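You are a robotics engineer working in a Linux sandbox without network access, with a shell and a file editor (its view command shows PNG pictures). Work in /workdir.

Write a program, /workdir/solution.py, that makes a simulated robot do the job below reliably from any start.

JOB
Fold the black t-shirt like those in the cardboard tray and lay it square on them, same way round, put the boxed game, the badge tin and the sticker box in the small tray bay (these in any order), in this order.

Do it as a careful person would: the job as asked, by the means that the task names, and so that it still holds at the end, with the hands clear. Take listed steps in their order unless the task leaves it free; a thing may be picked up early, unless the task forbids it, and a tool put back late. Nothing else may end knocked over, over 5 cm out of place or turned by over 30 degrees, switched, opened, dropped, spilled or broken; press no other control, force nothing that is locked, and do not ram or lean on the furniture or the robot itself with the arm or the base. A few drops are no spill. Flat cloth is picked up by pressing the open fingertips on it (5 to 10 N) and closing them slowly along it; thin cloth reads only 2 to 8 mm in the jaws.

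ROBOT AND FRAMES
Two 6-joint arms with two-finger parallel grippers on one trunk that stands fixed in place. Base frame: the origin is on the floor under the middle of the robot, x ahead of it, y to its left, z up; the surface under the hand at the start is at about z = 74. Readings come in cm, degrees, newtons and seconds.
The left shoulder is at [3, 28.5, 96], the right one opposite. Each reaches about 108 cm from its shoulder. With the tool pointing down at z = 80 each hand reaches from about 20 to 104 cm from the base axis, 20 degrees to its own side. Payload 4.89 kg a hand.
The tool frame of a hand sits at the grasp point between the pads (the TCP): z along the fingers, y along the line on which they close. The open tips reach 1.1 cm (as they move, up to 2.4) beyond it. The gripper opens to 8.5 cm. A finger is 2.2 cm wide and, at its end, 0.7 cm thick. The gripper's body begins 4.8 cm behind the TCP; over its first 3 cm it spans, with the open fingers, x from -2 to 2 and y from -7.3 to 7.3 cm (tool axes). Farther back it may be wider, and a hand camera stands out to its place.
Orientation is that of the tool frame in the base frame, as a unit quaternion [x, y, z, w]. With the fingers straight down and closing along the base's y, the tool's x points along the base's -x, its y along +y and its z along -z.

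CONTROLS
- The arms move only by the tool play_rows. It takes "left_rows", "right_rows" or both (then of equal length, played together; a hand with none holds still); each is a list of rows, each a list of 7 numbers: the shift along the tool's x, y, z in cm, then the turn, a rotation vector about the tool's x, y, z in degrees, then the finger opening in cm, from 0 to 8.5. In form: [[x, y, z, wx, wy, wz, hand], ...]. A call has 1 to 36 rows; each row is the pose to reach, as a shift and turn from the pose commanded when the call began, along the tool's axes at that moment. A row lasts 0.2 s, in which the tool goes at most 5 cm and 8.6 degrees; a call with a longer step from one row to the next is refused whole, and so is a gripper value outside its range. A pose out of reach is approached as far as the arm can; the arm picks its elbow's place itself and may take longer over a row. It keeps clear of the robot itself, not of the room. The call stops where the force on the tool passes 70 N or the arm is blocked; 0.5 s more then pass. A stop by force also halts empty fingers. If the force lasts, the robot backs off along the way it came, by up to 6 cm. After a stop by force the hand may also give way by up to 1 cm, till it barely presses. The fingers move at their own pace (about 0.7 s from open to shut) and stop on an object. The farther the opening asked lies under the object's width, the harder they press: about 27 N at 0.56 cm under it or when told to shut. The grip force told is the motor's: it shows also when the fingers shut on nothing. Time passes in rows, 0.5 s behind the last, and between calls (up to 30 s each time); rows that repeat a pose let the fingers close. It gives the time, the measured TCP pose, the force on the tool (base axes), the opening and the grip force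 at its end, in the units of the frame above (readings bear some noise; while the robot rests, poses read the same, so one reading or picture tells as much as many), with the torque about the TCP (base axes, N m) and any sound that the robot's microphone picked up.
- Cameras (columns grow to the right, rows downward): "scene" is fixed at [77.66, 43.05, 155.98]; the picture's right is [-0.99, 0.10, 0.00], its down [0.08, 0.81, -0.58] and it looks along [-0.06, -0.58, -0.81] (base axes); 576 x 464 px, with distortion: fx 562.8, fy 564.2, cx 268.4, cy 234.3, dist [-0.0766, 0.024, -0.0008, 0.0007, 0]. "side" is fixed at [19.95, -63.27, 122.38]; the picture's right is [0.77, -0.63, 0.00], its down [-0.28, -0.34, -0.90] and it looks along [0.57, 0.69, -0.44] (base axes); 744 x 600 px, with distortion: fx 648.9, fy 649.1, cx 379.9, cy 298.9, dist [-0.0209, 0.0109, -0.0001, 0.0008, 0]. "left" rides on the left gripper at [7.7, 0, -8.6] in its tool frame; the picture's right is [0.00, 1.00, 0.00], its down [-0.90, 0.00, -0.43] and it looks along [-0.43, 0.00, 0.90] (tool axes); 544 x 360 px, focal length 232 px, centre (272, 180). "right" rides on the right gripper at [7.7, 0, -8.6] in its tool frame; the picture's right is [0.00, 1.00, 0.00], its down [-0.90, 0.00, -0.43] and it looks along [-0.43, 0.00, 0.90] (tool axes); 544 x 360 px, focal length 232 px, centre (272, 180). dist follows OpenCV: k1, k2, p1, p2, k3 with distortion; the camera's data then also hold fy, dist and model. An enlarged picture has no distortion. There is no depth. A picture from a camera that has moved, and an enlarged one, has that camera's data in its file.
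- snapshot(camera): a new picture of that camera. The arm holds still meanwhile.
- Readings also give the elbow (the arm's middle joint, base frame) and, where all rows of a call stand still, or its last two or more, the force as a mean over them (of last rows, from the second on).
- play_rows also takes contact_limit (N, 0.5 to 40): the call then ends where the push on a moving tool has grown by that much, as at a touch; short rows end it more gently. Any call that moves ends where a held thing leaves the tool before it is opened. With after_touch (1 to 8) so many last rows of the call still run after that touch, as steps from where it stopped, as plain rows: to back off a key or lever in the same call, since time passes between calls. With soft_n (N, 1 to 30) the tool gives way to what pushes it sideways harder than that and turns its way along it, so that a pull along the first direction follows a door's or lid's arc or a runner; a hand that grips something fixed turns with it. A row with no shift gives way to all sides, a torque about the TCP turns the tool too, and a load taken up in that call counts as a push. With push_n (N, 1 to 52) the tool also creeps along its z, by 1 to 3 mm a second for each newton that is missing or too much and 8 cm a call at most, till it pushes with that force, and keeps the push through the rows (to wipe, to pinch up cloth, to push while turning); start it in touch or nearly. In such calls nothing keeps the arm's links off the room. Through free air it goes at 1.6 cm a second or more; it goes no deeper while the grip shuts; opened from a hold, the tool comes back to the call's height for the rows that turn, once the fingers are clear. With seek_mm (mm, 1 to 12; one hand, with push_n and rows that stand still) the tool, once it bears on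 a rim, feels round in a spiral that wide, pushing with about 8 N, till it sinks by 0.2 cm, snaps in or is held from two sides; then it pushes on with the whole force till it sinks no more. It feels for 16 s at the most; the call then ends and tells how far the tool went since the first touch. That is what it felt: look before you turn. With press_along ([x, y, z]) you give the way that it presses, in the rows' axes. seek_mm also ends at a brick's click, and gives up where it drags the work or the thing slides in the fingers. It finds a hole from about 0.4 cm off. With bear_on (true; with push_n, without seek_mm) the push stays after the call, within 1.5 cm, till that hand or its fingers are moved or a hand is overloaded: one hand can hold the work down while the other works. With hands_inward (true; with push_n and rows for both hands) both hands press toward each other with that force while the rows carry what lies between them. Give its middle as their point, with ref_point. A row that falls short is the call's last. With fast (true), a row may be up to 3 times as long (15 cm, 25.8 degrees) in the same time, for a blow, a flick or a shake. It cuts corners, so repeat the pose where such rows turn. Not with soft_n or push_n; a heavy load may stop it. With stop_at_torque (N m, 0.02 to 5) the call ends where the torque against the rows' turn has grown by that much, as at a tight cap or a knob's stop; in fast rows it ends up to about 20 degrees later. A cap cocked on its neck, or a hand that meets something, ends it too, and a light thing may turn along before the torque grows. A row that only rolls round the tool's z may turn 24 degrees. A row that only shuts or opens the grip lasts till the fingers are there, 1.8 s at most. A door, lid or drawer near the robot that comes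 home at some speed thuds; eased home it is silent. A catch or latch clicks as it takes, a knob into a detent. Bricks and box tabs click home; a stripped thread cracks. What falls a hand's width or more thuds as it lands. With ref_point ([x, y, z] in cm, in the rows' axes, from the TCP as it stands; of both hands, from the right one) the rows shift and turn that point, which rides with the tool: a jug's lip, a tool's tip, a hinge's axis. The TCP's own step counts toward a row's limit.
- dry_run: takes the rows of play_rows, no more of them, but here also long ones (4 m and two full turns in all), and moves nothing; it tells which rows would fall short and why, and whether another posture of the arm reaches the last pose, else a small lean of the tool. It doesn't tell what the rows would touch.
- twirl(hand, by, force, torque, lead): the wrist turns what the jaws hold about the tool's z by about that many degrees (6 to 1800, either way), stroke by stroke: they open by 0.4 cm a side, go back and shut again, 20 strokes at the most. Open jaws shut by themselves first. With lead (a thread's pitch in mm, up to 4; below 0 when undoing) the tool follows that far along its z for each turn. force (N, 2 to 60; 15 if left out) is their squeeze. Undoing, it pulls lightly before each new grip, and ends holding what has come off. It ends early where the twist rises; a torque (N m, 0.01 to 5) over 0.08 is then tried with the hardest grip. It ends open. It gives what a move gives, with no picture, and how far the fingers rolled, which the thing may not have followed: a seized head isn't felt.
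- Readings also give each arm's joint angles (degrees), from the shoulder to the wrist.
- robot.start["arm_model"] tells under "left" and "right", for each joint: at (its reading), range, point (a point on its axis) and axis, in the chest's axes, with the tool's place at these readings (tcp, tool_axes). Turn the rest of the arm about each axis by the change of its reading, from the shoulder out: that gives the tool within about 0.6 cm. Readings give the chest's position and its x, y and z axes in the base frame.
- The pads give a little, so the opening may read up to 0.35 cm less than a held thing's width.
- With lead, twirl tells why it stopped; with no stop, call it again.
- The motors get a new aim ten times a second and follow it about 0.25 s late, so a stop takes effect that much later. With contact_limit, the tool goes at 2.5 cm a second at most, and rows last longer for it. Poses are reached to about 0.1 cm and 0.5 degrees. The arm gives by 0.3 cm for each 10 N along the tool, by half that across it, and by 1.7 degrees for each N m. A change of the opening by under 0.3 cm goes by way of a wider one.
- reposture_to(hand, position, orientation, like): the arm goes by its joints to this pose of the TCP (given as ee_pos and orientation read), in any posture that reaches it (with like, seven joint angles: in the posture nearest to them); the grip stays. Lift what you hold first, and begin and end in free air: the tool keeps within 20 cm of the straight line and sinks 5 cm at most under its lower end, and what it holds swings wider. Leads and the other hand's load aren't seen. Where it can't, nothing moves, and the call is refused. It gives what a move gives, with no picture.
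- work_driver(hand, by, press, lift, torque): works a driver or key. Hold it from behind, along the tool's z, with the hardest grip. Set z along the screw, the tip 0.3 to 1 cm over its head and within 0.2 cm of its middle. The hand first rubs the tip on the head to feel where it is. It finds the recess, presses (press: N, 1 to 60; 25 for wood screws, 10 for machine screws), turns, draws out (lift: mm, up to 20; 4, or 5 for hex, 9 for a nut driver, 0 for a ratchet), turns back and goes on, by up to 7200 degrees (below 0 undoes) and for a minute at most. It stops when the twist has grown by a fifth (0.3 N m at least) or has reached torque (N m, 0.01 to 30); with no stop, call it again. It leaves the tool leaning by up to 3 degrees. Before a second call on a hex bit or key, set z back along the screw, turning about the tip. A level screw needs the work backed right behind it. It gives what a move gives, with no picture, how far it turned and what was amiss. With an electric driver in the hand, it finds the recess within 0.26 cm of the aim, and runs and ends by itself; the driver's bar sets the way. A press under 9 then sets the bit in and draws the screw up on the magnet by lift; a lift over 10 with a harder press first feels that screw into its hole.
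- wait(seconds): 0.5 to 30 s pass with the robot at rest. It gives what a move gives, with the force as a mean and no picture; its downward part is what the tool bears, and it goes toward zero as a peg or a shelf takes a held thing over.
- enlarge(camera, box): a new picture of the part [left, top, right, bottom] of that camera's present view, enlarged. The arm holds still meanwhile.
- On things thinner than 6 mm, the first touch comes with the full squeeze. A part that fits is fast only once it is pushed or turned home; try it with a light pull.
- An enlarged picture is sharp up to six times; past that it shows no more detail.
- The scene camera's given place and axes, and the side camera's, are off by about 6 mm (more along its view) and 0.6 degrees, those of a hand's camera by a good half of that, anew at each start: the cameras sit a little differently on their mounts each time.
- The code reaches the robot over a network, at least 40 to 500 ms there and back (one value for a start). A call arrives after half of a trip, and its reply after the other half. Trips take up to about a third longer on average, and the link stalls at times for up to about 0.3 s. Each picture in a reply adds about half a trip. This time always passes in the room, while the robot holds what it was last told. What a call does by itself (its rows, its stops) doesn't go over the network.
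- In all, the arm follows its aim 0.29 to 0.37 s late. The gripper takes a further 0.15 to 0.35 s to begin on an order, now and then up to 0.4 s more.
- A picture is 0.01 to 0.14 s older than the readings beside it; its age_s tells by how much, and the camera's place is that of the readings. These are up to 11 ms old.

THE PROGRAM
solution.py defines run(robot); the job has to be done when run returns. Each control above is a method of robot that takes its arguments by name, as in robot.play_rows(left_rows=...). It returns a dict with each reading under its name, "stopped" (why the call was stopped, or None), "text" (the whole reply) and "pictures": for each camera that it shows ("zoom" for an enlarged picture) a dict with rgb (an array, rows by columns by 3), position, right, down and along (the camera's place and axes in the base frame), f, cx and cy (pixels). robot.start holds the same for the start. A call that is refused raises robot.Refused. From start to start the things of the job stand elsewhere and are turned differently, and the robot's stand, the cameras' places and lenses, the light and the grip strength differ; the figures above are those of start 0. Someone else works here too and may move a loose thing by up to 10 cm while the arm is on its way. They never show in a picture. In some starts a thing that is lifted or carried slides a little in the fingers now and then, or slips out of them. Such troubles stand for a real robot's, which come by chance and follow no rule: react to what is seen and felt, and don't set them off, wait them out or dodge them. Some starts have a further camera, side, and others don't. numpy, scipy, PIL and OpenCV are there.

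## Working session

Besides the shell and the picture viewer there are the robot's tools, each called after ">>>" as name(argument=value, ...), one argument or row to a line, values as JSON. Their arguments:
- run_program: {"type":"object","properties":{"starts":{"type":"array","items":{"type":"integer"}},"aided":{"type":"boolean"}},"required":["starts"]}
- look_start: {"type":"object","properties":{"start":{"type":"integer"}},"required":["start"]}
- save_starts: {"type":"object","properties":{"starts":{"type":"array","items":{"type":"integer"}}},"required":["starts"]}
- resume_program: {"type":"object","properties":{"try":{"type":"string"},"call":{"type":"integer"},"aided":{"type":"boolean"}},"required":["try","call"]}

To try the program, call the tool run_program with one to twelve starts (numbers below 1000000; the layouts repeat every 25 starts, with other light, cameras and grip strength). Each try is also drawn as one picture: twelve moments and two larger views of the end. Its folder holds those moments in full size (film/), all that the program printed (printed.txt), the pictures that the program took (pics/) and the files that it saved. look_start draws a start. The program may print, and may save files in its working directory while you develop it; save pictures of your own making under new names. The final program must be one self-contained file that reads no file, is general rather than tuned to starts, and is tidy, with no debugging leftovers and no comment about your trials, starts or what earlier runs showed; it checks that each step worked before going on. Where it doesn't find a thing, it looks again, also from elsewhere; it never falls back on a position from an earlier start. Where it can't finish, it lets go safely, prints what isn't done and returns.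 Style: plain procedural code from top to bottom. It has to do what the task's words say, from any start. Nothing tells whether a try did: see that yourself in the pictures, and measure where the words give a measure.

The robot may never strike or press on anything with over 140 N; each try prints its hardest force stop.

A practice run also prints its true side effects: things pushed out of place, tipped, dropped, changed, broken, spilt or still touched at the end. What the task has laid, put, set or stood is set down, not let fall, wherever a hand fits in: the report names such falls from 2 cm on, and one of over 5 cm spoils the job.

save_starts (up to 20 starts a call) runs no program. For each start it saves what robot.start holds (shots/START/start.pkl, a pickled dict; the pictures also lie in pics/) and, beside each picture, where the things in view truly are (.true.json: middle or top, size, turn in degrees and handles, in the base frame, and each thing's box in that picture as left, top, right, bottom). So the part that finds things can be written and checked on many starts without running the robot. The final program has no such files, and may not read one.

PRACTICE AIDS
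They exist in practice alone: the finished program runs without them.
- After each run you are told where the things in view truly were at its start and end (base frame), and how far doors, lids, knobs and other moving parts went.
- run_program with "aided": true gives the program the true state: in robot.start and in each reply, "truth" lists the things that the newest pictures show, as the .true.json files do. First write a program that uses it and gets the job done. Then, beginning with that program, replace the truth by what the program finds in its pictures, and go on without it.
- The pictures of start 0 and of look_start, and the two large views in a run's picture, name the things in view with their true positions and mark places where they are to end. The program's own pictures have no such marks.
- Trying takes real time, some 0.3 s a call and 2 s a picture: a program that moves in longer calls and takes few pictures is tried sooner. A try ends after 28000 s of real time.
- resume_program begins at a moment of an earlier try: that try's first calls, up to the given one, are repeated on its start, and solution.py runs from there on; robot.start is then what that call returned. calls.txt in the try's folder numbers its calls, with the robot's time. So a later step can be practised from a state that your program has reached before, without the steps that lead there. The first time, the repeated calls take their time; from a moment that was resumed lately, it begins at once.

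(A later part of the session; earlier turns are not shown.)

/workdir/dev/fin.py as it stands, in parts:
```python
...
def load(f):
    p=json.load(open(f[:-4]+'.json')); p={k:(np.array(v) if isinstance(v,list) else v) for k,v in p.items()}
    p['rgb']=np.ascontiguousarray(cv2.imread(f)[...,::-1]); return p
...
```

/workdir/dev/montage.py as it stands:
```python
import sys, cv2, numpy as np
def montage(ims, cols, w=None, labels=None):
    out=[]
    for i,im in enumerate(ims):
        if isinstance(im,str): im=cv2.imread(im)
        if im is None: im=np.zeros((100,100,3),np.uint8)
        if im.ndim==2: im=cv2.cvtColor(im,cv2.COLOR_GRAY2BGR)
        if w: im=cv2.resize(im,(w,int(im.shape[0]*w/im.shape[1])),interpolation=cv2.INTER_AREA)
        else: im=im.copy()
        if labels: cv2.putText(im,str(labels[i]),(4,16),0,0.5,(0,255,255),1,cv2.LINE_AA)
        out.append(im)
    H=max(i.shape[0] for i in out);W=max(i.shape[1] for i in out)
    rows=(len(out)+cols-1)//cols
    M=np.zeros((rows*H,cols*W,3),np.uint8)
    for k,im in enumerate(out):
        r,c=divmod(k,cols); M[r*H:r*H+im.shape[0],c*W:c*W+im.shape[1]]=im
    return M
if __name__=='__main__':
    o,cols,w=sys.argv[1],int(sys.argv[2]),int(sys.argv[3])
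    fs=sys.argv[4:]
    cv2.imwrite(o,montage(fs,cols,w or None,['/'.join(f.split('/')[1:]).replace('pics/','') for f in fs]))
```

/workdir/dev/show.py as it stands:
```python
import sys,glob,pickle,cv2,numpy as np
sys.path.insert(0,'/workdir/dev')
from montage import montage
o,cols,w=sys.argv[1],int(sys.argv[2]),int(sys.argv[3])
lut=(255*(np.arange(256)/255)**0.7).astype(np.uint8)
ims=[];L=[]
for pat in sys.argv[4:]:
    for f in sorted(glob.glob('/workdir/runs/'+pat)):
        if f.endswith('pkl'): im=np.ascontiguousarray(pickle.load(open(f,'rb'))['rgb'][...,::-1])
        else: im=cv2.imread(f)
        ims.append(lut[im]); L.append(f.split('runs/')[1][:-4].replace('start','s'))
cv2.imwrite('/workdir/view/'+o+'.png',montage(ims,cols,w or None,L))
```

View /workdir/view/a.png

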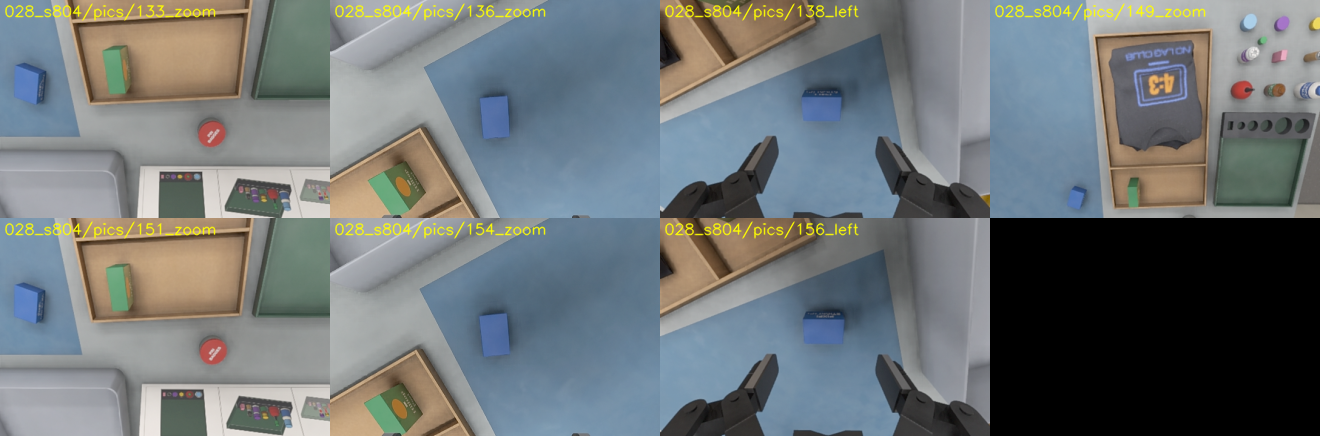

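>>> run_program(
  starts=[900,901,902,903,907,909,911,912,914,916,917,920],
)

```text
start 900: the program ran to its end; ended at 348 s after 142 calls; force stops 0; side effects: none; picture: runs/029_start900/film.png
truly, at the start (base frame, cm): black t-shirt middle [48.8, -30.5, 77.2], its own corners (two of the hem, then the upper outer ends) [[40.9, -31.0, 74.1], [48.1, -30.1, 74.1], [53.8, -40.4, 74.1], [43.3, -22.9, 74.1]], the middle of its top edge [57.2, -32.7, 74.5], 20% lying open; boxed game middle [85.4, 2.4, 77.7], turned 88.0 degrees; small tray bay top [65.3, -0.1, 74.4], turned -88.0 degrees; badge tin middle [78.1, 2.7, 75.3], turned 51.0 degrees; sticker box middle [77.3, 14.5, 75.5], turned 102.0 degrees; air blower middle [45.0, 24.5, 79.1], turned -90.0 degrees; swab tube middle [38.0, 24.5, 77.8], turned -90.0 degrees; contact fluid bottle middle [45.0, 32.0, 77.5], turned -90.0 degrees; screen spray bottle middle [45.0, 39.5, 79.0], turned -90.0 degrees; care caddy middle [62.6, 32.0, 75.5], turned -90.0 degrees; contact eraser middle [38.0, 32.0, 76.3], turned -90.0 degrees; key brush middle [38.0, 39.5, 77.8], turned -90.0 degrees; green nozzle cap middle [34.7, 28.3, 74.9], turned 90.0 degrees; blue cap middle [31.5, 24.5, 75.4], turned 90.0 degrees; folded black t-shirt middle [44.0, -1.3, 77.5], turned -87.0 degrees; grey washing tub middle [91.6, -26.4, 78.2], turned -95.0 degrees
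truly, at the end (base frame, cm): black t-shirt middle [40.6, -1.7, 79.9], its own corners (two of the hem, then the upper outer ends) [[51.6, 3.8, 80.3], [51.9, -5.3, 79.5], [43.0, -6.1, 79.8], [40.4, -0.8, 79.9]], the middle of its top edge [50.7, -1.1, 79.5], 25% lying open; boxed game middle [65.8, -6.8, 78.1], turned 3.0 degrees; small tray bay top [65.2, -0.1, 74.4], turned -88.0 degrees; badge tin middle [65.7, -0.9, 75.7], turned -16.0 degrees; sticker box middle [65.2, 8.3, 75.9], turned -87.0 degrees; stall tray middle [50.3, -0.6, 75.4], turned -88.0 degrees; folded black t-shirt middle [43.9, -1.3, 77.5], turned -87.0 degrees; folded black t-shirt middle [45.1, -0.7, 75.4], turned -89.0 degrees

start 901: the program ran to its end; ended at 328 s after 141 calls; force stops 0; side effects: none; picture: runs/029_start901/film.png
truly, at the start (base frame, cm): black t-shirt middle [43.8, -25.6, 77.2], its own corners (two of the hem, then the upper outer ends) [[35.9, -26.1, 74.1], [43.1, -25.1, 74.1], [48.7, -35.4, 74.1], [38.3, -17.9, 74.1]], the middle of its top edge [52.2, -27.7, 74.5], 20% lying open; boxed game middle [75.9, 14.8, 77.7], turned 145.0 degrees; small tray bay top [60.5, 3.4, 74.4], turned -93.0 degrees; badge tin middle [72.6, -8.8, 75.3], turned 176.0 degrees; sticker box middle [78.6, 7.2, 75.5], turned 27.0 degrees; care caddy middle [57.6, 37.0, 75.5], turned -90.0 degrees; grey washing tub middle [90.4, -15.7, 78.2], turned -85.0 degrees; air blower middle [40.0, 29.5, 79.1], turned -90.0 degrees; care kit leaflet middle [93.9, 27.0, 87.3], turned -90.0 degrees; contact fluid bottle middle [40.0, 37.0, 77.5], turned -90.0 degrees; stall tray middle [45.5, 4.3, 75.4], turned -93.0 degrees; folded black t-shirt middle [39.2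, 4.2, 77.5], turned -92.0 degrees; swab tube middle [33.0, 29.5, 77.8], turned -90.0 degrees; screen spray bottle middle [40.0, 44.5, 79.0], turned -90.0 degrees; folded black t-shirt middle [40.2, 4.3, 75.4], turned -95.0 degrees; yellow cloth middle [94.9, -47.1, 75.7], its own corners [[83.5, -42.2, 74.9], [88.0, -47.5, 74.1], [100.4, -56.5, 74.1], [99.1, -42.6, 75.3]], 29% lying open
truly, at the end (base frame, cm): black t-shirt middle [38.0, 4.1, 80.0], its own corners (two of the hem, then the upper outer ends) [[48.5, 11.1, 79.2], [44.1, -2.2, 80.4], [38.9, 2.8, 81.0], [40.4, 3.9, 79.0]], the middle of its top edge [49.1, 5.3, 78.7], 28% lying open; boxed game middle [60.6, 10.4, 78.1], turned 87.0 degrees; small tray bay top [60.5, 3.4, 74.4], turned -93.0 degrees; badge tin middle [60.0, 1.7, 75.7], turned -103.0 degrees; sticker box middle [59.9, -4.8, 75.9], turned 87.0 degrees; stall tray middle [45.5, 4.3, 75.4], turned -93.0 degrees; folded black t-shirt middle [39.2, 4.2, 77.5], turned -92.0 degrees; folded black t-shirt middle [40.2, 4.3, 75.4], turned -95.0 degrees

start 902: the program ran to its end; ended at 299 s after 135 calls; force stops 0; side effects: none; picture: runs/029_start902/film.png
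truly, at the start (base frame, cm): black t-shirt middle [43.2, -32.4, 77.2], its own corners (two of the hem, then the upper outer ends) [[51.1, -31.9, 74.1], [43.9, -32.9, 74.1], [38.3, -22.6, 74.1], [48.7, -40.1, 74.1]], the middle of its top edge [34.8, -30.3, 74.5], 20% lying open; boxed game middle [71.5, -13.6, 77.7], turned -75.0 degrees; small tray bay top [60.4, 5.2, 74.4], turned -85.0 degrees; badge tin middle [75.5, 7.6, 75.3], turned -64.0 degrees; sticker box middle [75.9, -0.4, 75.5], turned 46.0 degrees; care caddy middle [57.6, 32.0, 75.5], turned -90.0 degrees; air blower middle [40.0, 24.5, 79.1], turned -90.0 degrees; contact fluid bottle middle [40.0, 32.0, 77.5], turned -90.0 degrees; screen spray bottle middle [40.0, 39.5, 79.0], turned -90.0 degrees; swab tube middle [33.0, 24.5, 77.8], turned -90.0 degrees; stall tray middle [45.5, 4.0, 75.4], turned -85.0 degrees; contact eraser middle [33.0, 32.0, 76.3], turned -90.0 degrees; care kit leaflet middle [93.9, 22.0, 87.3], turned -90.0 degrees; folded black t-shirt middle [39.2, 3.1, 77.5], turned -84.0 degrees; key brush middle [33.0, 39.5, 77.8], turned -90.0 degrees; folded black t-shirt middle [40.4, 3.9, 75.4], turned -87.0 degrees
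truly, at the end (base frame, cm): black t-shirt middle [39.8, 3.7, 79.7], its own corners (two of the hem, then the upper outer ends) [[45.1, 16.0, 75.7], [44.7, 0.3, 79.8], [44.4, 3.2, 80.3], [47.2, 5.0, 79.6]], the middle of its top edge [51.6, 3.1, 76.3], 32% lying open; boxed game middle [61.1, -2.2, 78.1], turned 4.0 degrees; small tray bay top [60.4, 5.2, 74.4], turned -85.0 degrees; badge tin middle [60.3, 7.6, 75.7], turned -130.0 degrees; sticker box middle [59.8, 13.5, 75.9], turned 5.0 degrees; stall tray middle [45.5, 4.0, 75.4], turned -85.0 degrees; folded black t-shirt middle [39.2, 3.1, 77.5], turned -84.0 degrees; folded black t-shirt middle [40.4, 3.9, 75.4], turned -87.0 degrees; care kit leaflet middle [93.9, 22.0, 87.3], turned -90.0 degrees

start 903: the program ran to its end; ended at 290 s after 133 calls; force stops 0; side effects: none; picture: runs/029_start903/film.png
truly, at the start (base frame, cm): black t-shirt middle [43.2, -27.4, 77.2], its own corners (two of the hem, then the upper outer ends) [[51.1, -26.9, 74.1], [43.9, -27.9, 74.1], [38.3, -17.6, 74.1], [48.7, -35.1, 74.1]], the middle of its top edge [34.8, -25.3, 74.5], 20% lying open; boxed game middle [76.5, 11.8, 77.7], turned 97.0 degrees; small tray bay top [59.6, 4.7, 74.4], turned -92.0 degrees; badge tin middle [74.7, 2.7, 75.3], turned 59.0 degrees; sticker box middle [72.6, -7.5, 75.5], turned 125.0 degrees; care caddy middle [57.6, 37.0, 75.5], turned -90.0 degrees; air blower middle [40.0, 29.5, 79.1], turned -90.0 degrees; contact fluid bottle middle [40.0, 37.0, 77.5], turned -90.0 degrees; care kit leaflet middle [93.9, 27.0, 87.3], turned -90.0 degrees; screen spray bottle middle [40.0, 44.5, 79.0], turned -90.0 degrees; swab tube middle [33.0, 29.5, 77.8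], turned -90.0 degrees; stall tray middle [44.6, 5.3, 75.4], turned -92.0 degrees; contact eraser middle [33.0, 37.0, 76.3], turned -90.0 degrees; folded black t-shirt middle [38.3, 5.1, 77.5], turned -91.0 degrees
truly, at the end (base frame, cm): black t-shirt middle [37.6, 5.2, 80.2], its own corners (two of the hem, then the upper outer ends) [[46.3, 11.5, 78.7], [43.7, 1.6, 78.9], [41.2, 4.2, 81.4], [38.1, 1.9, 80.7]], the middle of its top edge [48.6, 3.9, 78.7], 25% lying open; boxed game middle [59.8, 12.1, 78.1], turned 2.0 degrees; small tray bay top [59.6, 4.7, 74.4], turned -92.0 degrees; badge tin middle [59.7, 6.3, 75.7], turned 47.0 degrees; sticker box middle [58.9, -3.5, 75.9], turned 88.0 degrees; stall tray middle [44.6, 5.3, 75.4], turned -92.0 degrees; folded black t-shirt middle [38.3, 5.1, 77.5], turned -91.0 degrees; folded black t-shirt middle [39.3, 5.3, 75.4], turned -94.0 degrees

start 907: the program ran to its end; ended at 782 s after 313 calls; force stops 0; side effects: none; picture: runs/029_start907/film.png
truly, at the start (base frame, cm): black t-shirt middle [48.2, -37.4, 77.2], its own corners (two of the hem, then the upper outer ends) [[56.1, -36.9, 74.1], [48.9, -37.9, 74.1], [43.3, -27.6, 74.1], [53.7, -45.1, 74.1]], the middle of its top edge [39.8, -35.3, 74.5], 20% lying open; boxed game middle [84.3, -5.6, 77.7], turned 85.0 degrees; small tray bay top [65.4, -7.1, 74.4], turned -100.0 degrees; badge tin middle [82.4, 12.7, 75.3], turned 168.0 degrees; sticker box middle [78.1, -13.8, 75.5], turned -145.0 degrees; air blower middle [45.0, 19.5, 79.1], turned -90.0 degrees; contact fluid bottle middle [45.0, 27.0, 77.5], turned -90.0 degrees; swab tube middle [38.0, 19.5, 77.8], turned -90.0 degrees; care caddy middle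 [62.6, 27.0, 75.5], turned -90.0 degrees; screen spray bottle middle [45.0, 34.5, 79.0], turned -90.0 degrees; contact eraser middle [38.0, 27.0, 76.3], turned -90.0 degrees; folded black t-shirt middle [44.3, -3.9, 77.5], turned -99.0 degrees; green nozzle cap middle [34.7, 23.3, 74.9], turned 90.0 degrees; key brush middle [38.0, 34.5, 77.8], turned -90.0 degrees; folded black t-shirt middle [45.3, -4.2, 75.4], turned -101.0 degrees; blue cap middle [31.5, 19.5, 75.4], turned 90.0 degrees
truly, at the end (base frame, cm): black t-shirt middle [44.0, -4.1, 80.2], its own corners (two of the hem, then the upper outer ends) [[53.5, 5.0, 79.4], [50.6, -14.3, 78.9], [51.5, -3.8, 80.3], [49.9, 4.0, 81.3]], the middle of its top edge [55.6, -4.2, 78.5], 30% lying open; boxed game middle [66.8, 0.3, 78.1], turned 169.0 degrees; small tray bay top [65.3, -7.1, 74.4], turned -100.0 degrees; badge tin middle [65.8, -5.1, 75.7], turned 69.0 degrees; sticker box middle [64.2, -14.7, 75.9], turned -99.0 degrees; air blower middle [45.0, 19.5, 79.1], turned -90.0 degrees; contact fluid bottle middle [45.0, 27.0, 77.5], turned -90.0 degrees; swab tube middle [38.0, 19.5, 77.8], turned -90.0 degrees; screen spray bottle middle [45.0, 34.5, 79.0], turned -90.0 degrees; contact eraser middle [38.0, 27.0, 76.3], turned -90.0 degrees; key brush middle [38.0, 34.5, 77.8], turned -90.0 degrees; care caddy middle [62.6, 27.0, 75.5], turned -90.0 degrees; green nozzle cap middle [34.7, 23.3, 74.9], turned 90.0 degrees; blue cap middle [31.5, 19.5, 75.4], turned 90.0 degrees; purple cap middle [31.5, 27.0, 74.8], turned 90.0 degrees; stall tray middle [50.6, -4.5, 75.4], turned -100.0 degrees
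Beginning the t-shirt again: it did not come to lie square on the others

start 909: the program ran to its end; ended at 313 s after 142 calls; force stops 0; side effects: none; picture: runs/029_start909/film.png
truly, at the start (base frame, cm): black t-shirt middle [43.2, -27.4, 77.2], its own corners (two of the hem, then the upper outer ends) [[51.1, -26.9, 74.1], [43.9, -27.9, 74.1], [38.3, -17.6, 74.1], [48.7, -35.1, 74.1]], the middle of its top edge [34.8, -25.3, 74.5], 20% lying open; boxed game middle [70.1, 15.9, 77.7], turned -45.0 degrees; small tray bay top [58.7, 11.5, 74.4], turned -88.0 degrees; badge tin middle [78.6, 7.3, 75.3], turned 134.0 degrees; sticker box middle [74.0, -1.2, 75.5], turned -130.0 degrees; care caddy middle [57.6, 37.0, 75.5], turned -90.0 degrees; care kit leaflet middle [93.9, 27.0, 87.3], turned -90.0 degrees; contact fluid bottle middle [40.0, 37.0, 77.5], turned -90.0 degrees; air blower middle [40.0, 29.5, 79.1], turned -90.0 degrees; screen spray bottle middle [40.0, 44.5, 79.0], turned -90.0 degrees; stall tray middle [43.7, 10.9, 75.4], turned -88.0 degrees; swab tube middle [33.0, 29.5, 77.8], turned -90.0 degrees
truly, at the end (base frame, cm): black t-shirt middle [36.5, 10.4, 79.9], its own corners (two of the hem, then the upper outer ends) [[43.7, 16.4, 79.3], [42.0, 4.5, 79.5], [39.0, 6.5, 80.2], [43.0, 8.7, 79.2]], the middle of its top edge [49.4, 10.2, 78.3], 30% lying open; boxed game middle [58.2, 19.3, 78.1], turned 2.0 degrees; small tray bay top [58.7, 11.5, 74.4], turned -88.0 degrees; badge tin middle [58.4, 13.8, 75.7], turned -134.0 degrees; sticker box middle [58.9, 3.6, 75.9], turned -88.0 degrees; stall tray middle [43.7, 10.9, 75.4], turned -88.0 degrees; folded black t-shirt middle [37.4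, 10.2, 77.5], turned -86.0 degrees; folded black t-shirt middle [38.6, 10.8, 75.4], turned -89.0 degrees; air blower middle [40.0, 29.5, 79.1], turned -90.0 degrees; care caddy middle [57.6, 37.0, 75.5], turned -90.0 degrees; care kit leaflet middle [93.9, 27.0, 87.3], turned -90.0 degrees

start 911: the program ran to its end; ended at 310 s after 136 calls; force stops 0; side effects: none; picture: runs/029_start911/film.png
truly, at the start (base frame, cm): black t-shirt middle [43.2, -32.4, 77.2], its own corners (two of the hem, then the upper outer ends) [[51.1, -31.9, 74.1], [43.9, -32.9, 74.1], [38.3, -22.6, 74.1], [48.7, -40.1, 74.1]], the middle of its top edge [34.8, -30.3, 74.5], 20% lying open; boxed game middle [76.1, 21.7, 77.7], turned -77.0 degrees; small tray bay top [59.2, 1.7, 74.4], turned -93.0 degrees; badge tin middle [72.0, 9.0, 75.3], turned -85.0 degrees; sticker box middle [70.2, -2.6, 75.5], turned -102.0 degrees; care kit leaflet middle [93.9, 22.0, 87.3], turned -90.0 degrees; care caddy middle [57.6, 32.0, 75.5], turned -90.0 degrees; grey washing tub middle [87.5, -23.0, 78.2], turned -94.0 degrees; contact fluid bottle middle [40.0, 32.0, 77.5], turned -90.0 degrees; screen spray bottle middle [40.0, 39.5, 79.0], turned -90.0 degrees; air blower middle [40.0, 24.5, 79.1], turned -90.0 degrees; burnt video chip middle [81.0, -63.8, 74.5], turned -90.0 degrees; yellow cloth middle [94.9, -52.0, 75.7], its own corners [[83.5, -47.1, 74.9], [88.0, -52.4, 74.1], [100.5, -61.5, 74.1], [99.1, -47.5, 75.3]], 29% lying open
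truly, at the end (base frame, cm): black t-shirt middle [38.8, 2.4, 80.0], its own corners (two of the hem, then the upper outer ends) [[48.1, 8.5, 78.7], [45.0, -3.9, 78.8], [40.9, 1.1, 81.0], [43.9, -3.1, 80.4]], the middle of its top edge [50.2, 0.6, 76.9], 28% lying open; boxed game middle [59.6, 9.1, 78.1], turned 178.0 degrees; small tray bay top [59.2, 1.7, 74.4], turned -93.0 degrees; badge tin middle [59.3, 2.8, 75.7], turned -38.0 degrees; sticker box middle [58.9, -6.1, 75.9], turned 177.0 degrees; stall tray middle [44.2, 2.6, 75.4], turned -93.0 degrees; folded black t-shirt middle [37.9, 2.4, 77.5], turned -92.0 degrees; folded black t-shirt middle [38.9, 2.5, 75.4], turned -95.0 degrees

start 912: the program ran to its end; ended at 327 s after 132 calls; force stops 0; side effects: none; picture: runs/029_start912/film.png
truly, at the start (base frame, cm): black t-shirt middle [53.8, -15.5, 77.2], its own corners (two of the hem, then the upper outer ends) [[45.9, -16.0, 74.1], [53.1, -15.1, 74.1], [58.8, -25.4, 74.1], [48.3, -7.9, 74.1]], the middle of its top edge [62.2, -17.7, 74.5], 20% lying open; boxed game middle [81.2, 15.9, 77.7], turned -64.0 degrees; small tray bay top [70.4, 15.3, 74.4], turned -94.0 degrees; badge tin middle [83.5, 2.3, 75.3], turned 24.0 degrees; sticker box middle [87.3, 26.9, 75.5], turned 45.0 degrees; air blower middle [50.0, 39.5, 79.1], turned -90.0 degrees; swab tube middle [43.0, 39.5, 77.8], turned -90.0 degrees; contact fluid bottle middle [50.0, 47.0, 77.5], turned -90.0 degrees; care caddy middle [67.6, 47.0, 75.5], turned -90.0 degrees; folded black t-shirt middle [49.1, 16.4, 77.5], turned -93.0 degrees; screen spray bottle middle [50.0, 54.5, 79.0], turned -90.0 degrees; contact eraser middle [43.0, 47.0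, 76.3], turned -90.0 degrees; folded black t-shirt middle [50.1, 16.4, 75.4], turned -95.0 degrees; stall tray middle [55.5, 16.4, 75.4], turned -94.0 degrees; green nozzle cap middle [39.7, 43.3, 74.9], turned 90.0 degrees; key brush middle [43.0, 54.5, 77.8], turned -90.0 degrees
truly, at the end (base frame, cm): black t-shirt middle [48.0, 16.3, 80.2], its own corners (two of the hem, then the upper outer ends) [[57.9, 20.6, 79.4], [54.9, 11.8, 80.1], [52.4, 19.3, 81.7], [49.3, 15.4, 80.4]], the middle of its top edge [57.9, 16.2, 78.7], 24% lying open; boxed game middle [70.0, 8.3, 78.1], turned 177.0 degrees; small tray bay top [70.4, 15.3, 74.4], turned -94.0 degrees; badge tin middle [70.2, 13.7, 75.7], turned 91.0 degrees; sticker box middle [71.0, 23.7, 75.9], turned -93.0 degrees; stall tray middle [55.5, 16.4, 75.4], turned -94.0 degrees; folded black t-shirt middle [49.1, 16.4, 77.5], turned -93.0 degrees; folded black t-shirt middle [50.1, 16.4, 75.4], turned -95.0 degrees

start 914: the program ran to its end; ended at 359 s after 167 calls; force stops 0; side effects: none; picture: runs/029_start914/film.png
truly, at the start (base frame, cm): black t-shirt middle [43.2, -27.4, 77.2], its own corners (two of the hem, then the upper outer ends) [[51.1, -26.9, 74.1], [43.9, -27.9, 74.1], [38.3, -17.6, 74.1], [48.7, -35.1, 74.1]], the middle of its top edge [34.8, -25.3, 74.5], 20% lying open; boxed game middle [69.4, -10.8, 77.7], turned -36.0 degrees; small tray bay top [59.8, 10.1, 74.4], turned -88.0 degrees; badge tin middle [77.2, 17.0, 75.3], turned -84.0 degrees; sticker box middle [72.8, 6.4, 75.5], turned 120.0 degrees; air blower middle [40.0, 29.5, 79.1], turned -90.0 degrees; contact fluid bottle middle [40.0, 37.0, 77.5], turned -90.0 degrees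; swab tube middle [33.0, 29.5, 77.8], turned -90.0 degrees; care caddy middle [57.6, 37.0, 75.5], turned -90.0 degrees; screen spray bottle middle [40.0, 44.5, 79.0], turned -90.0 degrees; folded black t-shirt middle [38.5, 8.9, 77.5], turned -87.0 degrees; contact eraser middle [33.0, 37.0, 76.3], turned -90.0 degrees; stall tray middle [44.8, 9.6, 75.4], turned -88.0 degrees; folded black t-shirt middle [39.7, 9.5, 75.4], turned -89.0 degrees; key brush middle [33.0, 44.5, 77.8], turned -90.0 degrees; green nozzle cap middle [29.7, 33.3, 74.9], turned 90.0 degrees
truly, at the end (base frame, cm): black t-shirt middle [37.5, 8.9, 80.2], its own corners (two of the hem, then the upper outer ends) [[46.2, 11.9, 78.7], [44.5, 5.7, 80.2], [38.9, 6.9, 81.1], [40.1, 3.1, 80.6]], the middle of its top edge [48.1, 10.3, 78.7], 25% lying open; boxed game middle [60.0, 2.2, 78.1], turned -88.0 degrees; small tray bay top [59.8, 10.1, 74.4], turned -88.0 degrees; badge tin middle [59.4, 17.9, 75.7], turned -172.0 degrees; sticker box middle [59.7, 10.8, 75.9], turned 92.0 degrees; stall tray middle [44.8, 9.6, 75.4], turned -88.0 degrees; folded black t-shirt middle [38.5, 8.9, 77.5], turned -87.0 degrees; folded black t-shirt middle [39.7, 9.5, 75.4], turned -89.0 degrees; care kit leaflet middle [93.9, 27.0, 87.3], turned -90.0 degrees

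start 916: the program ran to its end; ended at 319 s after 141 calls; force stops 0; side effects: none; picture: runs/029_start916/film.png
truly, at the start (base frame, cm): black t-shirt middle [48.8, -25.5, 77.2], its own corners (two of the hem, then the upper outer ends) [[40.9, -26.0, 74.1], [48.1, -25.1, 74.1], [53.8, -35.4, 74.1], [43.3, -17.9, 74.1]], the middle of its top edge [57.2, -27.7, 74.5], 20% lying open; boxed game middle [79.4, -0.3, 77.7], turned 44.0 degrees; small tray bay top [66.3, 10.2, 74.4], turned -79.0 degrees; badge tin middle [82.1, 25.2, 75.3], turned 168.0 degrees; sticker box middle [82.1, 12.7, 75.5], turned -162.0 degrees; care caddy middle [62.6, 37.0, 75.5], turned -90.0 degrees; grey washing tub middle [91.7, -19.9, 78.2], turned -89.0 degrees; air blower middle [45.0, 29.5, 79.1], turned -90.0 degrees; contact fluid bottle middle [45.0, 37.0, 77.5], turned -90.0 degrees; screen spray bottle middle [45.0, 44.5, 79.0], turned -90.0 degrees; swab tube middle [38.0, 29.5, 77.8], turned -90.0 degrees; contact eraser middle [38.0, 37.0, 76.3], turned -90.0 degrees; black thumb nut middle [66.3, -67.0, 79.2], turned -90.0 degrees; burnt video chip middle [86.0, -58.8, 74.5], turned -90.0 degrees; stall tray middle [51.5, 7.4, 75.4], turned -79.0 degrees; key brush middle [38.0, 44.5, 77.8], turned -90.0 degrees
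truly, at the end (base frame, cm): black t-shirt middle [46.0, 5.7, 80.1], its own corners (two of the hem, then the upper outer ends) [[53.6, 16.6, 79.4], [54.3, -1.5, 79.0], [49.2, 10.2, 80.9], [49.1, 7.8, 80.5]], the middle of its top edge [56.6, 7.0, 78.6], 29% lying open; boxed game middle [67.7, 1.9, 78.1], turned 101.0 degrees; small tray bay top [66.3, 10.2, 74.4], turned -79.0 degrees; badge tin middle [66.2, 9.2, 75.7], turned 89.0 degrees; sticker box middle [64.7, 17.3, 75.9], turned 101.0 degrees; stall tray middle [51.5, 7.4, 75.4], turned -79.0 degrees; folded black t-shirt middle [45.4, 5.8, 77.5], turned -78.0 degrees; care kit leaflet middle [98.9, 27.0, 87.3], turned -90.0 degrees; folded black t-shirt middle [46.5, 7.0, 75.4], turned -81.0 degrees; care caddy middle [62.6, 37.0, 75.5], turned -90.0 degrees

start 917: the program ran to its end; ended at 398 s after 172 calls; force stops 0; side effects: none; picture: runs/029_start917/film.png
truly, at the start (base frame, cm): black t-shirt middle [43.8, -30.6, 77.2], its own corners (two of the hem, then the upper outer ends) [[35.9, -31.1, 74.1], [43.1, -30.1, 74.1], [48.7, -40.4, 74.1], [38.3, -22.9, 74.1]], the middle of its top edge [52.2, -32.7, 74.5], 20% lying open; boxed game middle [73.3, -0.9, 77.7], turned -134.0 degrees; small tray bay top [59.0, 3.0, 74.4], turned -88.0 degrees; badge tin middle [70.9, -14.9, 75.3], turned -139.0 degrees; sticker box middle [77.2, 13.2, 75.5], turned -39.0 degrees; care caddy middle [57.6, 32.0, 75.5], turned -90.0 degrees; care kit leaflet middle [93.9, 22.0, 87.3], turned -90.0 degrees; air blower middle [40.0, 24.5, 79.1], turned -90.0 degrees; contact fluid bottle middle [40.0, 32.0, 77.5], turned -90.0 degrees; screen spray bottle middle [40.0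, 39.5, 79.0], turned -90.0 degrees; stall tray middle [44.0, 2.5, 75.4], turned -88.0 degrees; swab tube middle [33.0, 24.5, 77.8], turned -90.0 degrees; contact eraser middle [33.0, 32.0, 76.3], turned -90.0 degrees; folded black t-shirt middle [37.7, 1.8, 77.5], turned -87.0 degrees; folded black t-shirt middle [38.9, 2.4, 75.4], turned -89.0 degrees; key brush middle [33.0, 39.5, 77.8], turned -90.0 degrees
truly, at the end (base frame, cm): black t-shirt middle [37.0, 2.2, 80.2], its own corners (two of the hem, then the upper outer ends) [[44.5, 8.4, 79.1], [44.5, -0.4, 80.4], [41.8, 4.5, 81.1], [39.5, 2.0, 79.5]], the middle of its top edge [47.1, 2.3, 78.7], 26% lying open; boxed game middle [58.9, -4.7, 78.1], turned -88.0 degrees; small tray bay top [59.0, 3.0, 74.4], turned -88.0 degrees; badge tin middle [58.8, 4.2, 75.7], turned -48.0 degrees; sticker box middle [58.5, 11.3, 75.9], turned -88.0 degrees; stall tray middle [44.0, 2.5, 75.4], turned -88.0 degrees; folded black t-shirt middle [37.7, 1.8, 77.5], turned -87.0 degrees; folded black t-shirt middle [38.9, 2.4, 75.4], turned -89.0 degrees

start 920: the program ran to its end; ended at 339 s after 155 calls; force stops 0; side effects: none; picture: runs/029_start920/film.png
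truly, at the start (base frame, cm): black t-shirt middle [48.8, -20.6, 77.2], its own corners (two of the hem, then the upper outer ends) [[40.9, -21.1, 74.1], [48.1, -20.1, 74.1], [53.7, -30.4, 74.1], [43.3, -12.9, 74.1]], the middle of its top edge [57.2, -22.7, 74.5], 20% lying open; boxed game middle [80.9, 12.2, 77.7], turned 111.0 degrees; small tray bay top [64.6, 12.4, 74.4], turned -92.0 degrees; badge tin middle [78.0, 20.6, 75.3], turned 163.0 degrees; sticker box middle [79.7, -2.7, 75.5], turned -132.0 degrees; air blower middle [45.0, 34.5, 79.1], turned -90.0 degrees; care caddy middle [62.6, 42.0, 75.5], turned -90.0 degrees; contact fluid bottle middle [45.0, 42.0, 77.5], turned -90.0 degrees; screen spray bottle middle [45.0, 49.5, 79.0], turned -90.0 degrees; swab tube middle [38.0, 34.5, 77.8], turned -90.0 degrees; contact eraser middle [38.0, 42.0, 76.3], turned -90.0 degrees; folded black t-shirt middle [43.3, 12.7, 77.5], turned -91.0 degrees; stall tray middle [49.6, 12.9, 75.4], turned -92.0 degrees; folded black t-shirt middle [44.3, 12.9, 75.4], turned -93.0 degrees
truly, at the end (base frame, cm): black t-shirt middle [42.9, 12.7, 79.9], its own corners (two of the hem, then the upper outer ends) [[50.5, 23.4, 77.3], [49.4, 7.0, 79.7], [48.5, 10.4, 81.2], [46.4, 16.7, 79.4]], the middle of its top edge [54.9, 12.8, 78.5], 31% lying open; boxed game middle [64.7, 5.2, 78.1], turned -2.0 degrees; small tray bay top [64.6, 12.4, 74.4], turned -92.0 degrees; badge tin middle [65.1, 14.7, 75.7], turned 54.0 degrees; sticker box middle [65.3, 20.4, 75.9], turned 178.0 degrees; stall tray middle [49.6, 12.9, 75.4], turned -92.0 degrees; folded black t-shirt middle [43.3, 12.7, 77.5], turned -91.0 degrees; folded black t-shirt middle [44.3, 12.9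, 75.4], turned -93.0 degrees
```

```bash
cd /workdir && python dev/fin.py 029; for d in runs/029*; do echo "${d: -3}: $(awk '{c=substr($4,1,1); if($4=="play_rows")c="."; printf "%s", c}' $d/calls.txt)"; done; a=(); for d in runs/029*; do f=$(python - $d <<'E'
import sys,glob,json
print([f[:-5]+'.png' for f in sorted(glob.glob(sys.argv[1]+'/pics/*zoom.json')) if json.load(open(f))['position'][2]>130][-1])
E
); a+=("${f#runs/}"); done; python dev/show.py a 4 400 "${a[@]}"
```

```text
029_start900 packet 20.6 x 17.5 a350 | end 23.2 x 18.1 a405 off [-0.1  0. ] turn 1 beyond 0
029_start901 packet 21.7 x 17.3 a363 | end 22.4 x 19.0 a400 off [-0.   0.5] turn -2 beyond 0
029_start902 packet 22.2 x 18.1 a384 | end 23.6 x 21.2 a463 off [0.9 1. ] turn 0 beyond 9
029_start903 packet 21.2 x 16.8 a342 | end 21.8 x 18.2 a384 off [0.3 0.1] turn 1 beyond 0
029_start907 packet 21.3 x 18.1 a363 | end 23.3 x 21.8 a458 off [ 1.1 -0.9] turn 5 beyond 13
029_start909 packet 22.4 x 18.7 a394 | end 23.9 x 19.8 a446 off [0.4 0.7] turn 2 beyond 1
029_start911 packet 21.8 x 17.1 a364 | end 23.6 x 19.2 a435 off [ 0.7 -0.4] turn -2 beyond 0
029_start912 packet 21.3 x 17.3 a350 | end 21.2 x 18.3 a379 off [-0.3 -0.4] turn 2 beyond 0
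029_start914 packet 21.0 x 17.2 a348 | end 21.8 x 18.6 a384 off [-0.2  0.4] turn 4 beyond 0
029_start916 packet 21.1 x 18.2 a374 | end 22.5 x 20.3 a425 off [ 0.4 -0.1] turn 2 beyond 0
029_start917 packet 21.4 x 17.9 a370 | end 22.0 x 18.6 a393 off [ 0.2 -0.1] turn 3 beyond 1
029_start920 packet 23.0 x 18.9 a415 | end 24.2 x 20.9 a472 off [0.4 0. ] turn 5 beyond 2
900: .e.e.ed.ss........e.ss.......e.s......e.s.....e.s.....e.s......e.ss.....e.e.e.ss......e.e.e.e.s.w...w....e.e.e.s.w...w....e.e.e.s.w...w....e.e
901: .e.e.ed.ss........e.ss.......e.s.....e.s.....e.s.....e.s.....e.ss......e.e.e.ss......e.e.e.e.s.w...w....e.e.e.s.w...w....e.e.e.s.w...w....e.e
902: .e.e.ed.ss........e.ss.......e.s.....e.s......e.s......e.ss......e.e.e.ss......e.e.e.e.s.w...w....e.e.e.s.w...w....e.e.e.s.w...w....e.e
903: .e.e.ed.ss.......e.ss......e.s......e.s......e.s......e.ss.....e.e.e.ss......e.e.e.e.s.w...w....e.e.e.s.w...w....e.e.e.s.w...w....e.e
907: .e.e.ed.ss........e.ss.......e.s.....e.s......e.ss......e.e.e.ss......e..e.e..s........eedd.ss........ed.ss........edd.ss........e.ss.......e.ss......ed.ss........ed.ss........ed.ss........e.ss......e.s.....e.s......e.s......e.s......e.ss.....e.e.e.ss......e.e.e.e.s.w...w....e.e.e.s.w...w....e.e.e.s.w...w....e.e
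909: .e.e.ed.ss........e.ss.......e.s.....e.s.....e.s......e.s......e.ss.....e.e.e.ss......e.e.e.e.s.w...w....e.e.e.s.w...w....e.e.e.s.w...w....e.e
911: .e.e.ed.ss........e.ss.......e.s......e.s......e.s......e.ss......e.e.e.ss......e.e.e.e.s.w...w....e.e.e.s.w...w....e.e.e.s.w...w....e.e
912: .e.e.ed.ss.......e.ss.......e.s......e.s.....e.s.....e.ss.....e.e.e.ss......e.e.e.e.s.w...w....e.e.e.s.w...w....e.e.e.s.w...w....e.e
914: .e.e.ed.ss........e.ss.......e.s.....e.s.....e.s......e.s.....e.ss.....e.e.e.ss......e.e.e.e.s.w...w....e.e.e.s.w....e.e.e.s.w....e.e.e.s.w...w....e.e.e.s.w...w....e.e
916: .e.e.ed.ss........e.ss.......e.s.....e.s.....e.s.....e.s.....e.ss......e.e.e.ss......e.e.e.e.s.w...w....e.e.e.s.w...w....e.e.e.s.w...w....e.e
917: .e.e.ed.ss........e.ss.......e.ss........e.s.....e.s......e.s.....e.s......e.ss......e.e.e.ss.......e.e.e.e.s.w...w....e.e.e.s.w...w...e.e.e.s.w...w....e.e.e.s.w...w....e.e
920: .e.e.ed.ss........e.ss.......e.s......e.s.....e.s.....e.s.....e.ss......e.e.e.ss......e.e.e.e.s.w...w....e.e.e.s.w...w....e.e.e.s.w....e.e.e.s.w...w....e.e
```

View /workdir/view/a.png

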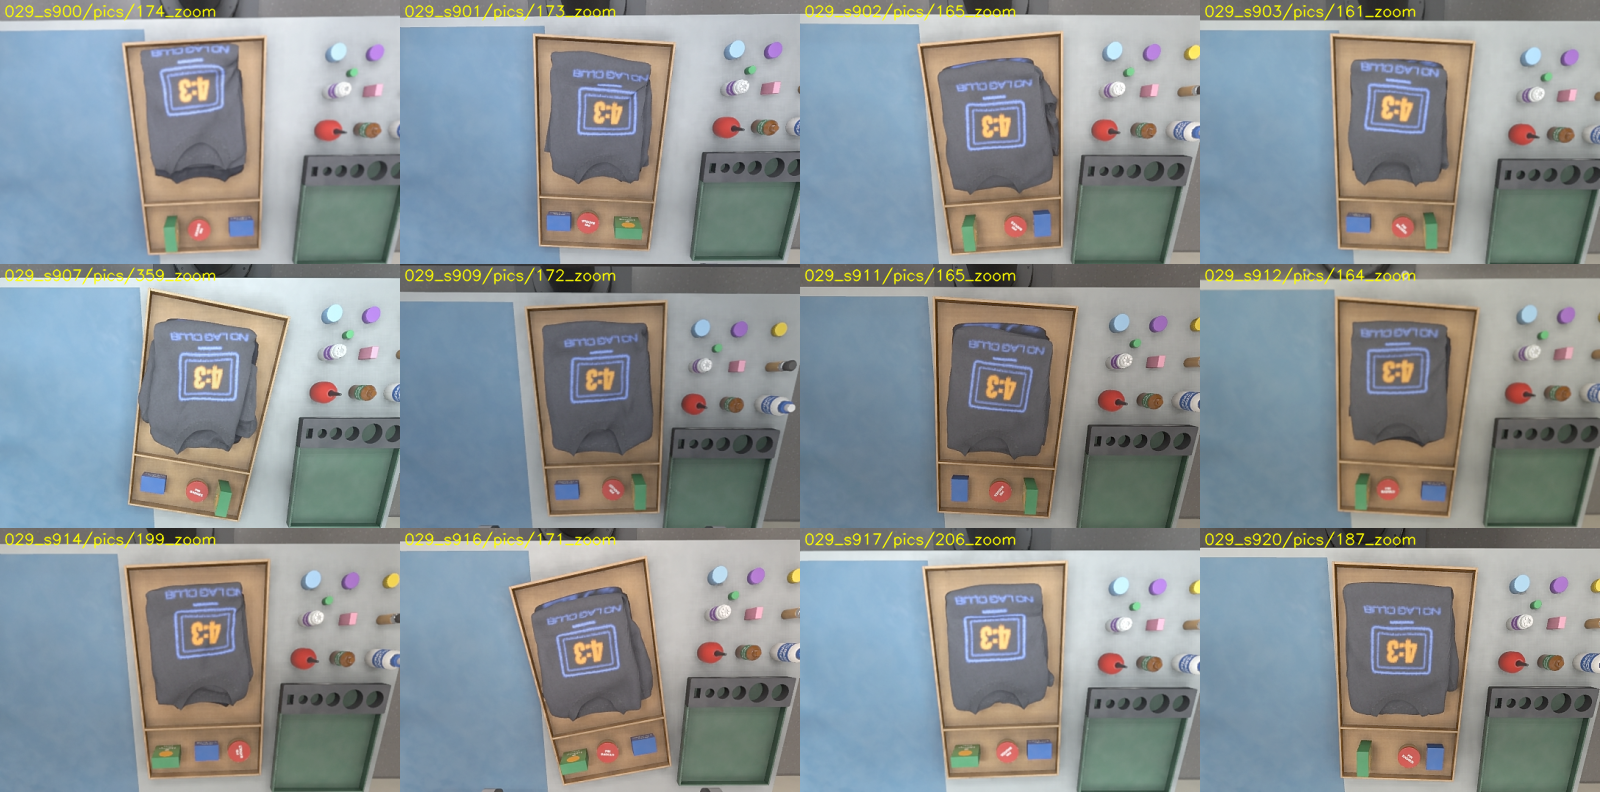

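```bash
cd /workdir && sed -n 112,132p runs/029_start914/calls.txt | tr '\n' ';'; echo; sed -n 127,136p runs/029_start920/calls.txt | tr '\n' ';'; echo; sed -n 125,136p runs/029_start917/calls.txt | tr '\n' ';'; echo; for s in 027_start703 027_start707 027_start721; do awk '{t[NR]=$2;k[NR]=$4} END{for(i=1;i<=NR;i++) if(k[i]=="wait"&&k[i-2]=="snapshot"&&k[i+4]!="wait"&&k[i+5]!="wait"){for(j=i;j<i+6;j++) printf "%d %s %.1f; ",j,k[j],t[j]-t[j-1]; print ""}}' runs/$s/calls.txt; done; ls runs/029_start914/pics | grep png | tail -24 | tr '\n' ' '; echo; ls runs/029_start920/pics | grep png | tail -11 | tr '\n' ' '; echo;  ls runs/029_start917/pics | grep png | tail -15 | tr '\n' ' '
```

```text
112 250.8 s play_rows;113 252.9 s wait;114 257.0 s play_rows;115 259.1 s play_rows;116 261.6 s play_rows;117 264.5 s play_rows;118 264.7 s enlarge;119 267.2 s play_rows;120 267.3 s enlarge;121 271.3 s play_rows;122 271.4 s enlarge;123 274.8 s play_rows;124 275.0 s snapshot;125 276.8 s play_rows;126 278.9 s wait;127 282.1 s play_rows;128 283.0 s play_rows;129 284.7 s play_rows;130 287.8 s play_rows;131 288.0 s enlarge;132 290.4 s play_rows;
127 281.6 s enlarge;128 284.7 s play_rows;129 284.8 s snapshot;130 286.1 s play_rows;131 288.2 s wait;132 292.4 s play_rows;133 294.8 s play_rows;134 297.4 s play_rows;135 300.4 s play_rows;136 300.5 s enlarge;
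125 301.2 s play_rows;126 301.4 s snapshot;127 303.4 s play_rows;128 305.5 s wait;129 309.7 s play_rows;130 311.7 s play_rows;131 312.9 s play_rows;132 315.1 s wait;133 317.9 s play_rows;134 320.1 s play_rows;135 322.1 s play_rows;136 322.2 s enlarge;
115 wait 2.2; 116 play_rows 4.3; 117 play_rows 2.3; 118 play_rows 2.5; 119 play_rows 2.2; 120 enlarge 0.2; 
129 wait 2.1; 130 play_rows 4.0; 131 play_rows 2.2; 132 play_rows 2.7; 133 play_rows 2.2; 134 enlarge 0.1; 
240 wait 2.3; 241 play_rows 4.2; 242 play_rows 2.7; 243 play_rows 2.5; 244 play_rows 3.2; 245 enlarge 0.2; 
102_right.png 110_zoom.png 112_zoom.png 115_zoom.png 117_zoom.png 119_left.png 132_zoom.png 134_zoom.png 136_zoom.png 139_left.png 147_zoom.png 149_zoom.png 151_zoom.png 153_right.png 161_zoom.png 163_zoom.png 166_zoom.png 168_left.png 180_zoom.png 182_zoom.png 185_zoom.png 187_left.png 199_zoom.png 201_zoom.png 
140_left.png 153_zoom.png 155_zoom.png 158_zoom.png 160_left.png 168_zoom.png 170_zoom.png 172_zoom.png 175_left.png 187_zoom.png 189_zoom.png 
139_right.png 151_zoom.png 153_zoom.png 155_zoom.png 158_left.png 169_zoom.png 171_zoom.png 173_zoom.png 175_right.png 188_zoom.png 190_zoom.png 192_zoom.png 194_right.png 206_zoom.png 209_zoom.png 
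```

```bash
cd /workdir && python dev/show.py a 5 330 '029_start914/pics/13[49]_*.png' '029_start914/pics/149_*.png' '029_start914/pics/153_*.png' '029_start914/pics/163_*.png' '029_start920/pics/155_*.png' '029_start920/pics/160_*.png' '029_start920/pics/170_*.png' '029_start917/pics/153_*.png' '029_start917/pics/171_*.png'
```

```text
(no output)
```

View /workdir/view/a.png

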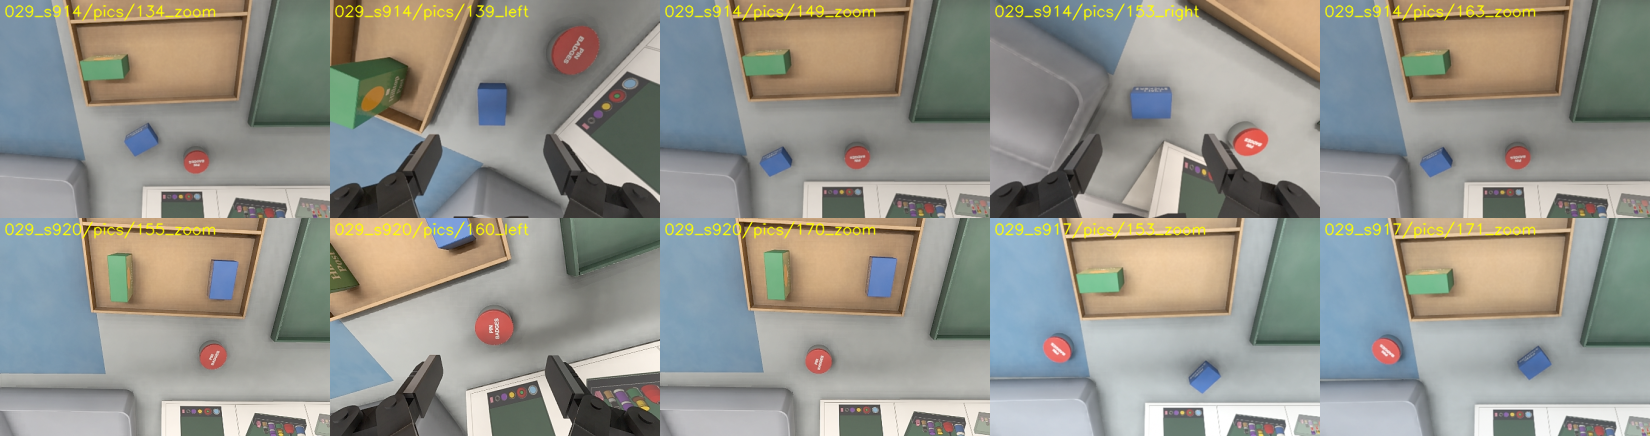

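```bash
cd /workdir && md5sum solution.py dev/solution_028.py && wc -l solution.py && python -c "import ast,sys; ast.parse(open('solution.py').read()); print('parses')" && grep -nE "open\(|pickle|imwrite|\.save\(|truth|np\.load|np\.save|import " solution.py; echo ---; grep -niE "start [0-9]|trial|earlier run|debug|run 0[0-9][0-9]" solution.py; echo ---; grep -n "print(" solution.py
```

```text
4c3f2bcfdaa231edd4fa47805a77fb95  solution.py
4c3f2bcfdaa231edd4fa47805a77fb95  dev/solution_028.py
1327 solution.py
parses
9:import itertools
11:import cv2
12:import numpy as np
13:from scipy import ndimage, optimize
14:from scipy.spatial.transform import Rotation as Rot
---
---
560:def footprint(name, pose, size):
569:    return [at(corner, size[2] * level) for corner in footprint(name, pose, size) for level in (1, 1 - share)]
1102:            print("Beginning the t-shirt again:", trouble)
1136:    corners = seen_from(footprint(name, pose, size), state["tray"]) - (BAY_MIDDLE, 0)
1187:    taken = [footprint(other, *thing) for other, thing in things.items()
1324:        print("Stopped:", trouble)
1327:        print("Not done:", "; ".join(undone))
```

```bash
cd /workdir && python dev/fin.py 029 2>&1 | tail -40
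```

```text
029_start900 packet 20.6 x 17.5 a350 | end 23.2 x 18.1 a405 off [-0.1  0. ] turn 1 beyond 0
029_start901 packet 21.7 x 17.3 a363 | end 22.4 x 19.0 a400 off [-0.   0.5] turn -2 beyond 0
029_start902 packet 22.2 x 18.1 a384 | end 23.6 x 21.2 a463 off [0.9 1. ] turn 0 beyond 9
029_start903 packet 21.2 x 16.8 a342 | end 21.8 x 18.2 a384 off [0.3 0.1] turn 1 beyond 0
029_start907 packet 21.3 x 18.1 a363 | end 23.3 x 21.8 a458 off [ 1.1 -0.9] turn 5 beyond 13
029_start909 packet 22.4 x 18.7 a394 | end 23.9 x 19.8 a446 off [0.4 0.7] turn 2 beyond 1
029_start911 packet 21.8 x 17.1 a364 | end 23.6 x 19.2 a435 off [ 0.7 -0.4] turn -2 beyond 0
029_start912 packet 21.3 x 17.3 a350 | end 21.2 x 18.3 a379 off [-0.3 -0.4] turn 2 beyond 0
029_start914 packet 21.0 x 17.2 a348 | end 21.8 x 18.6 a384 off [-0.2  0.4] turn 4 beyond 0
029_start916 packet 21.1 x 18.2 a374 | end 22.5 x 20.3 a425 off [ 0.4 -0.1] turn 2 beyond 0
029_start917 packet 21.4 x 17.9 a370 | end 22.0 x 18.6 a393 off [ 0.2 -0.1] turn 3 beyond 1
029_start920 packet 23.0 x 18.9 a415 | end 24.2 x 20.9 a472 off [0.4 0. ] turn 5 beyond 2
```

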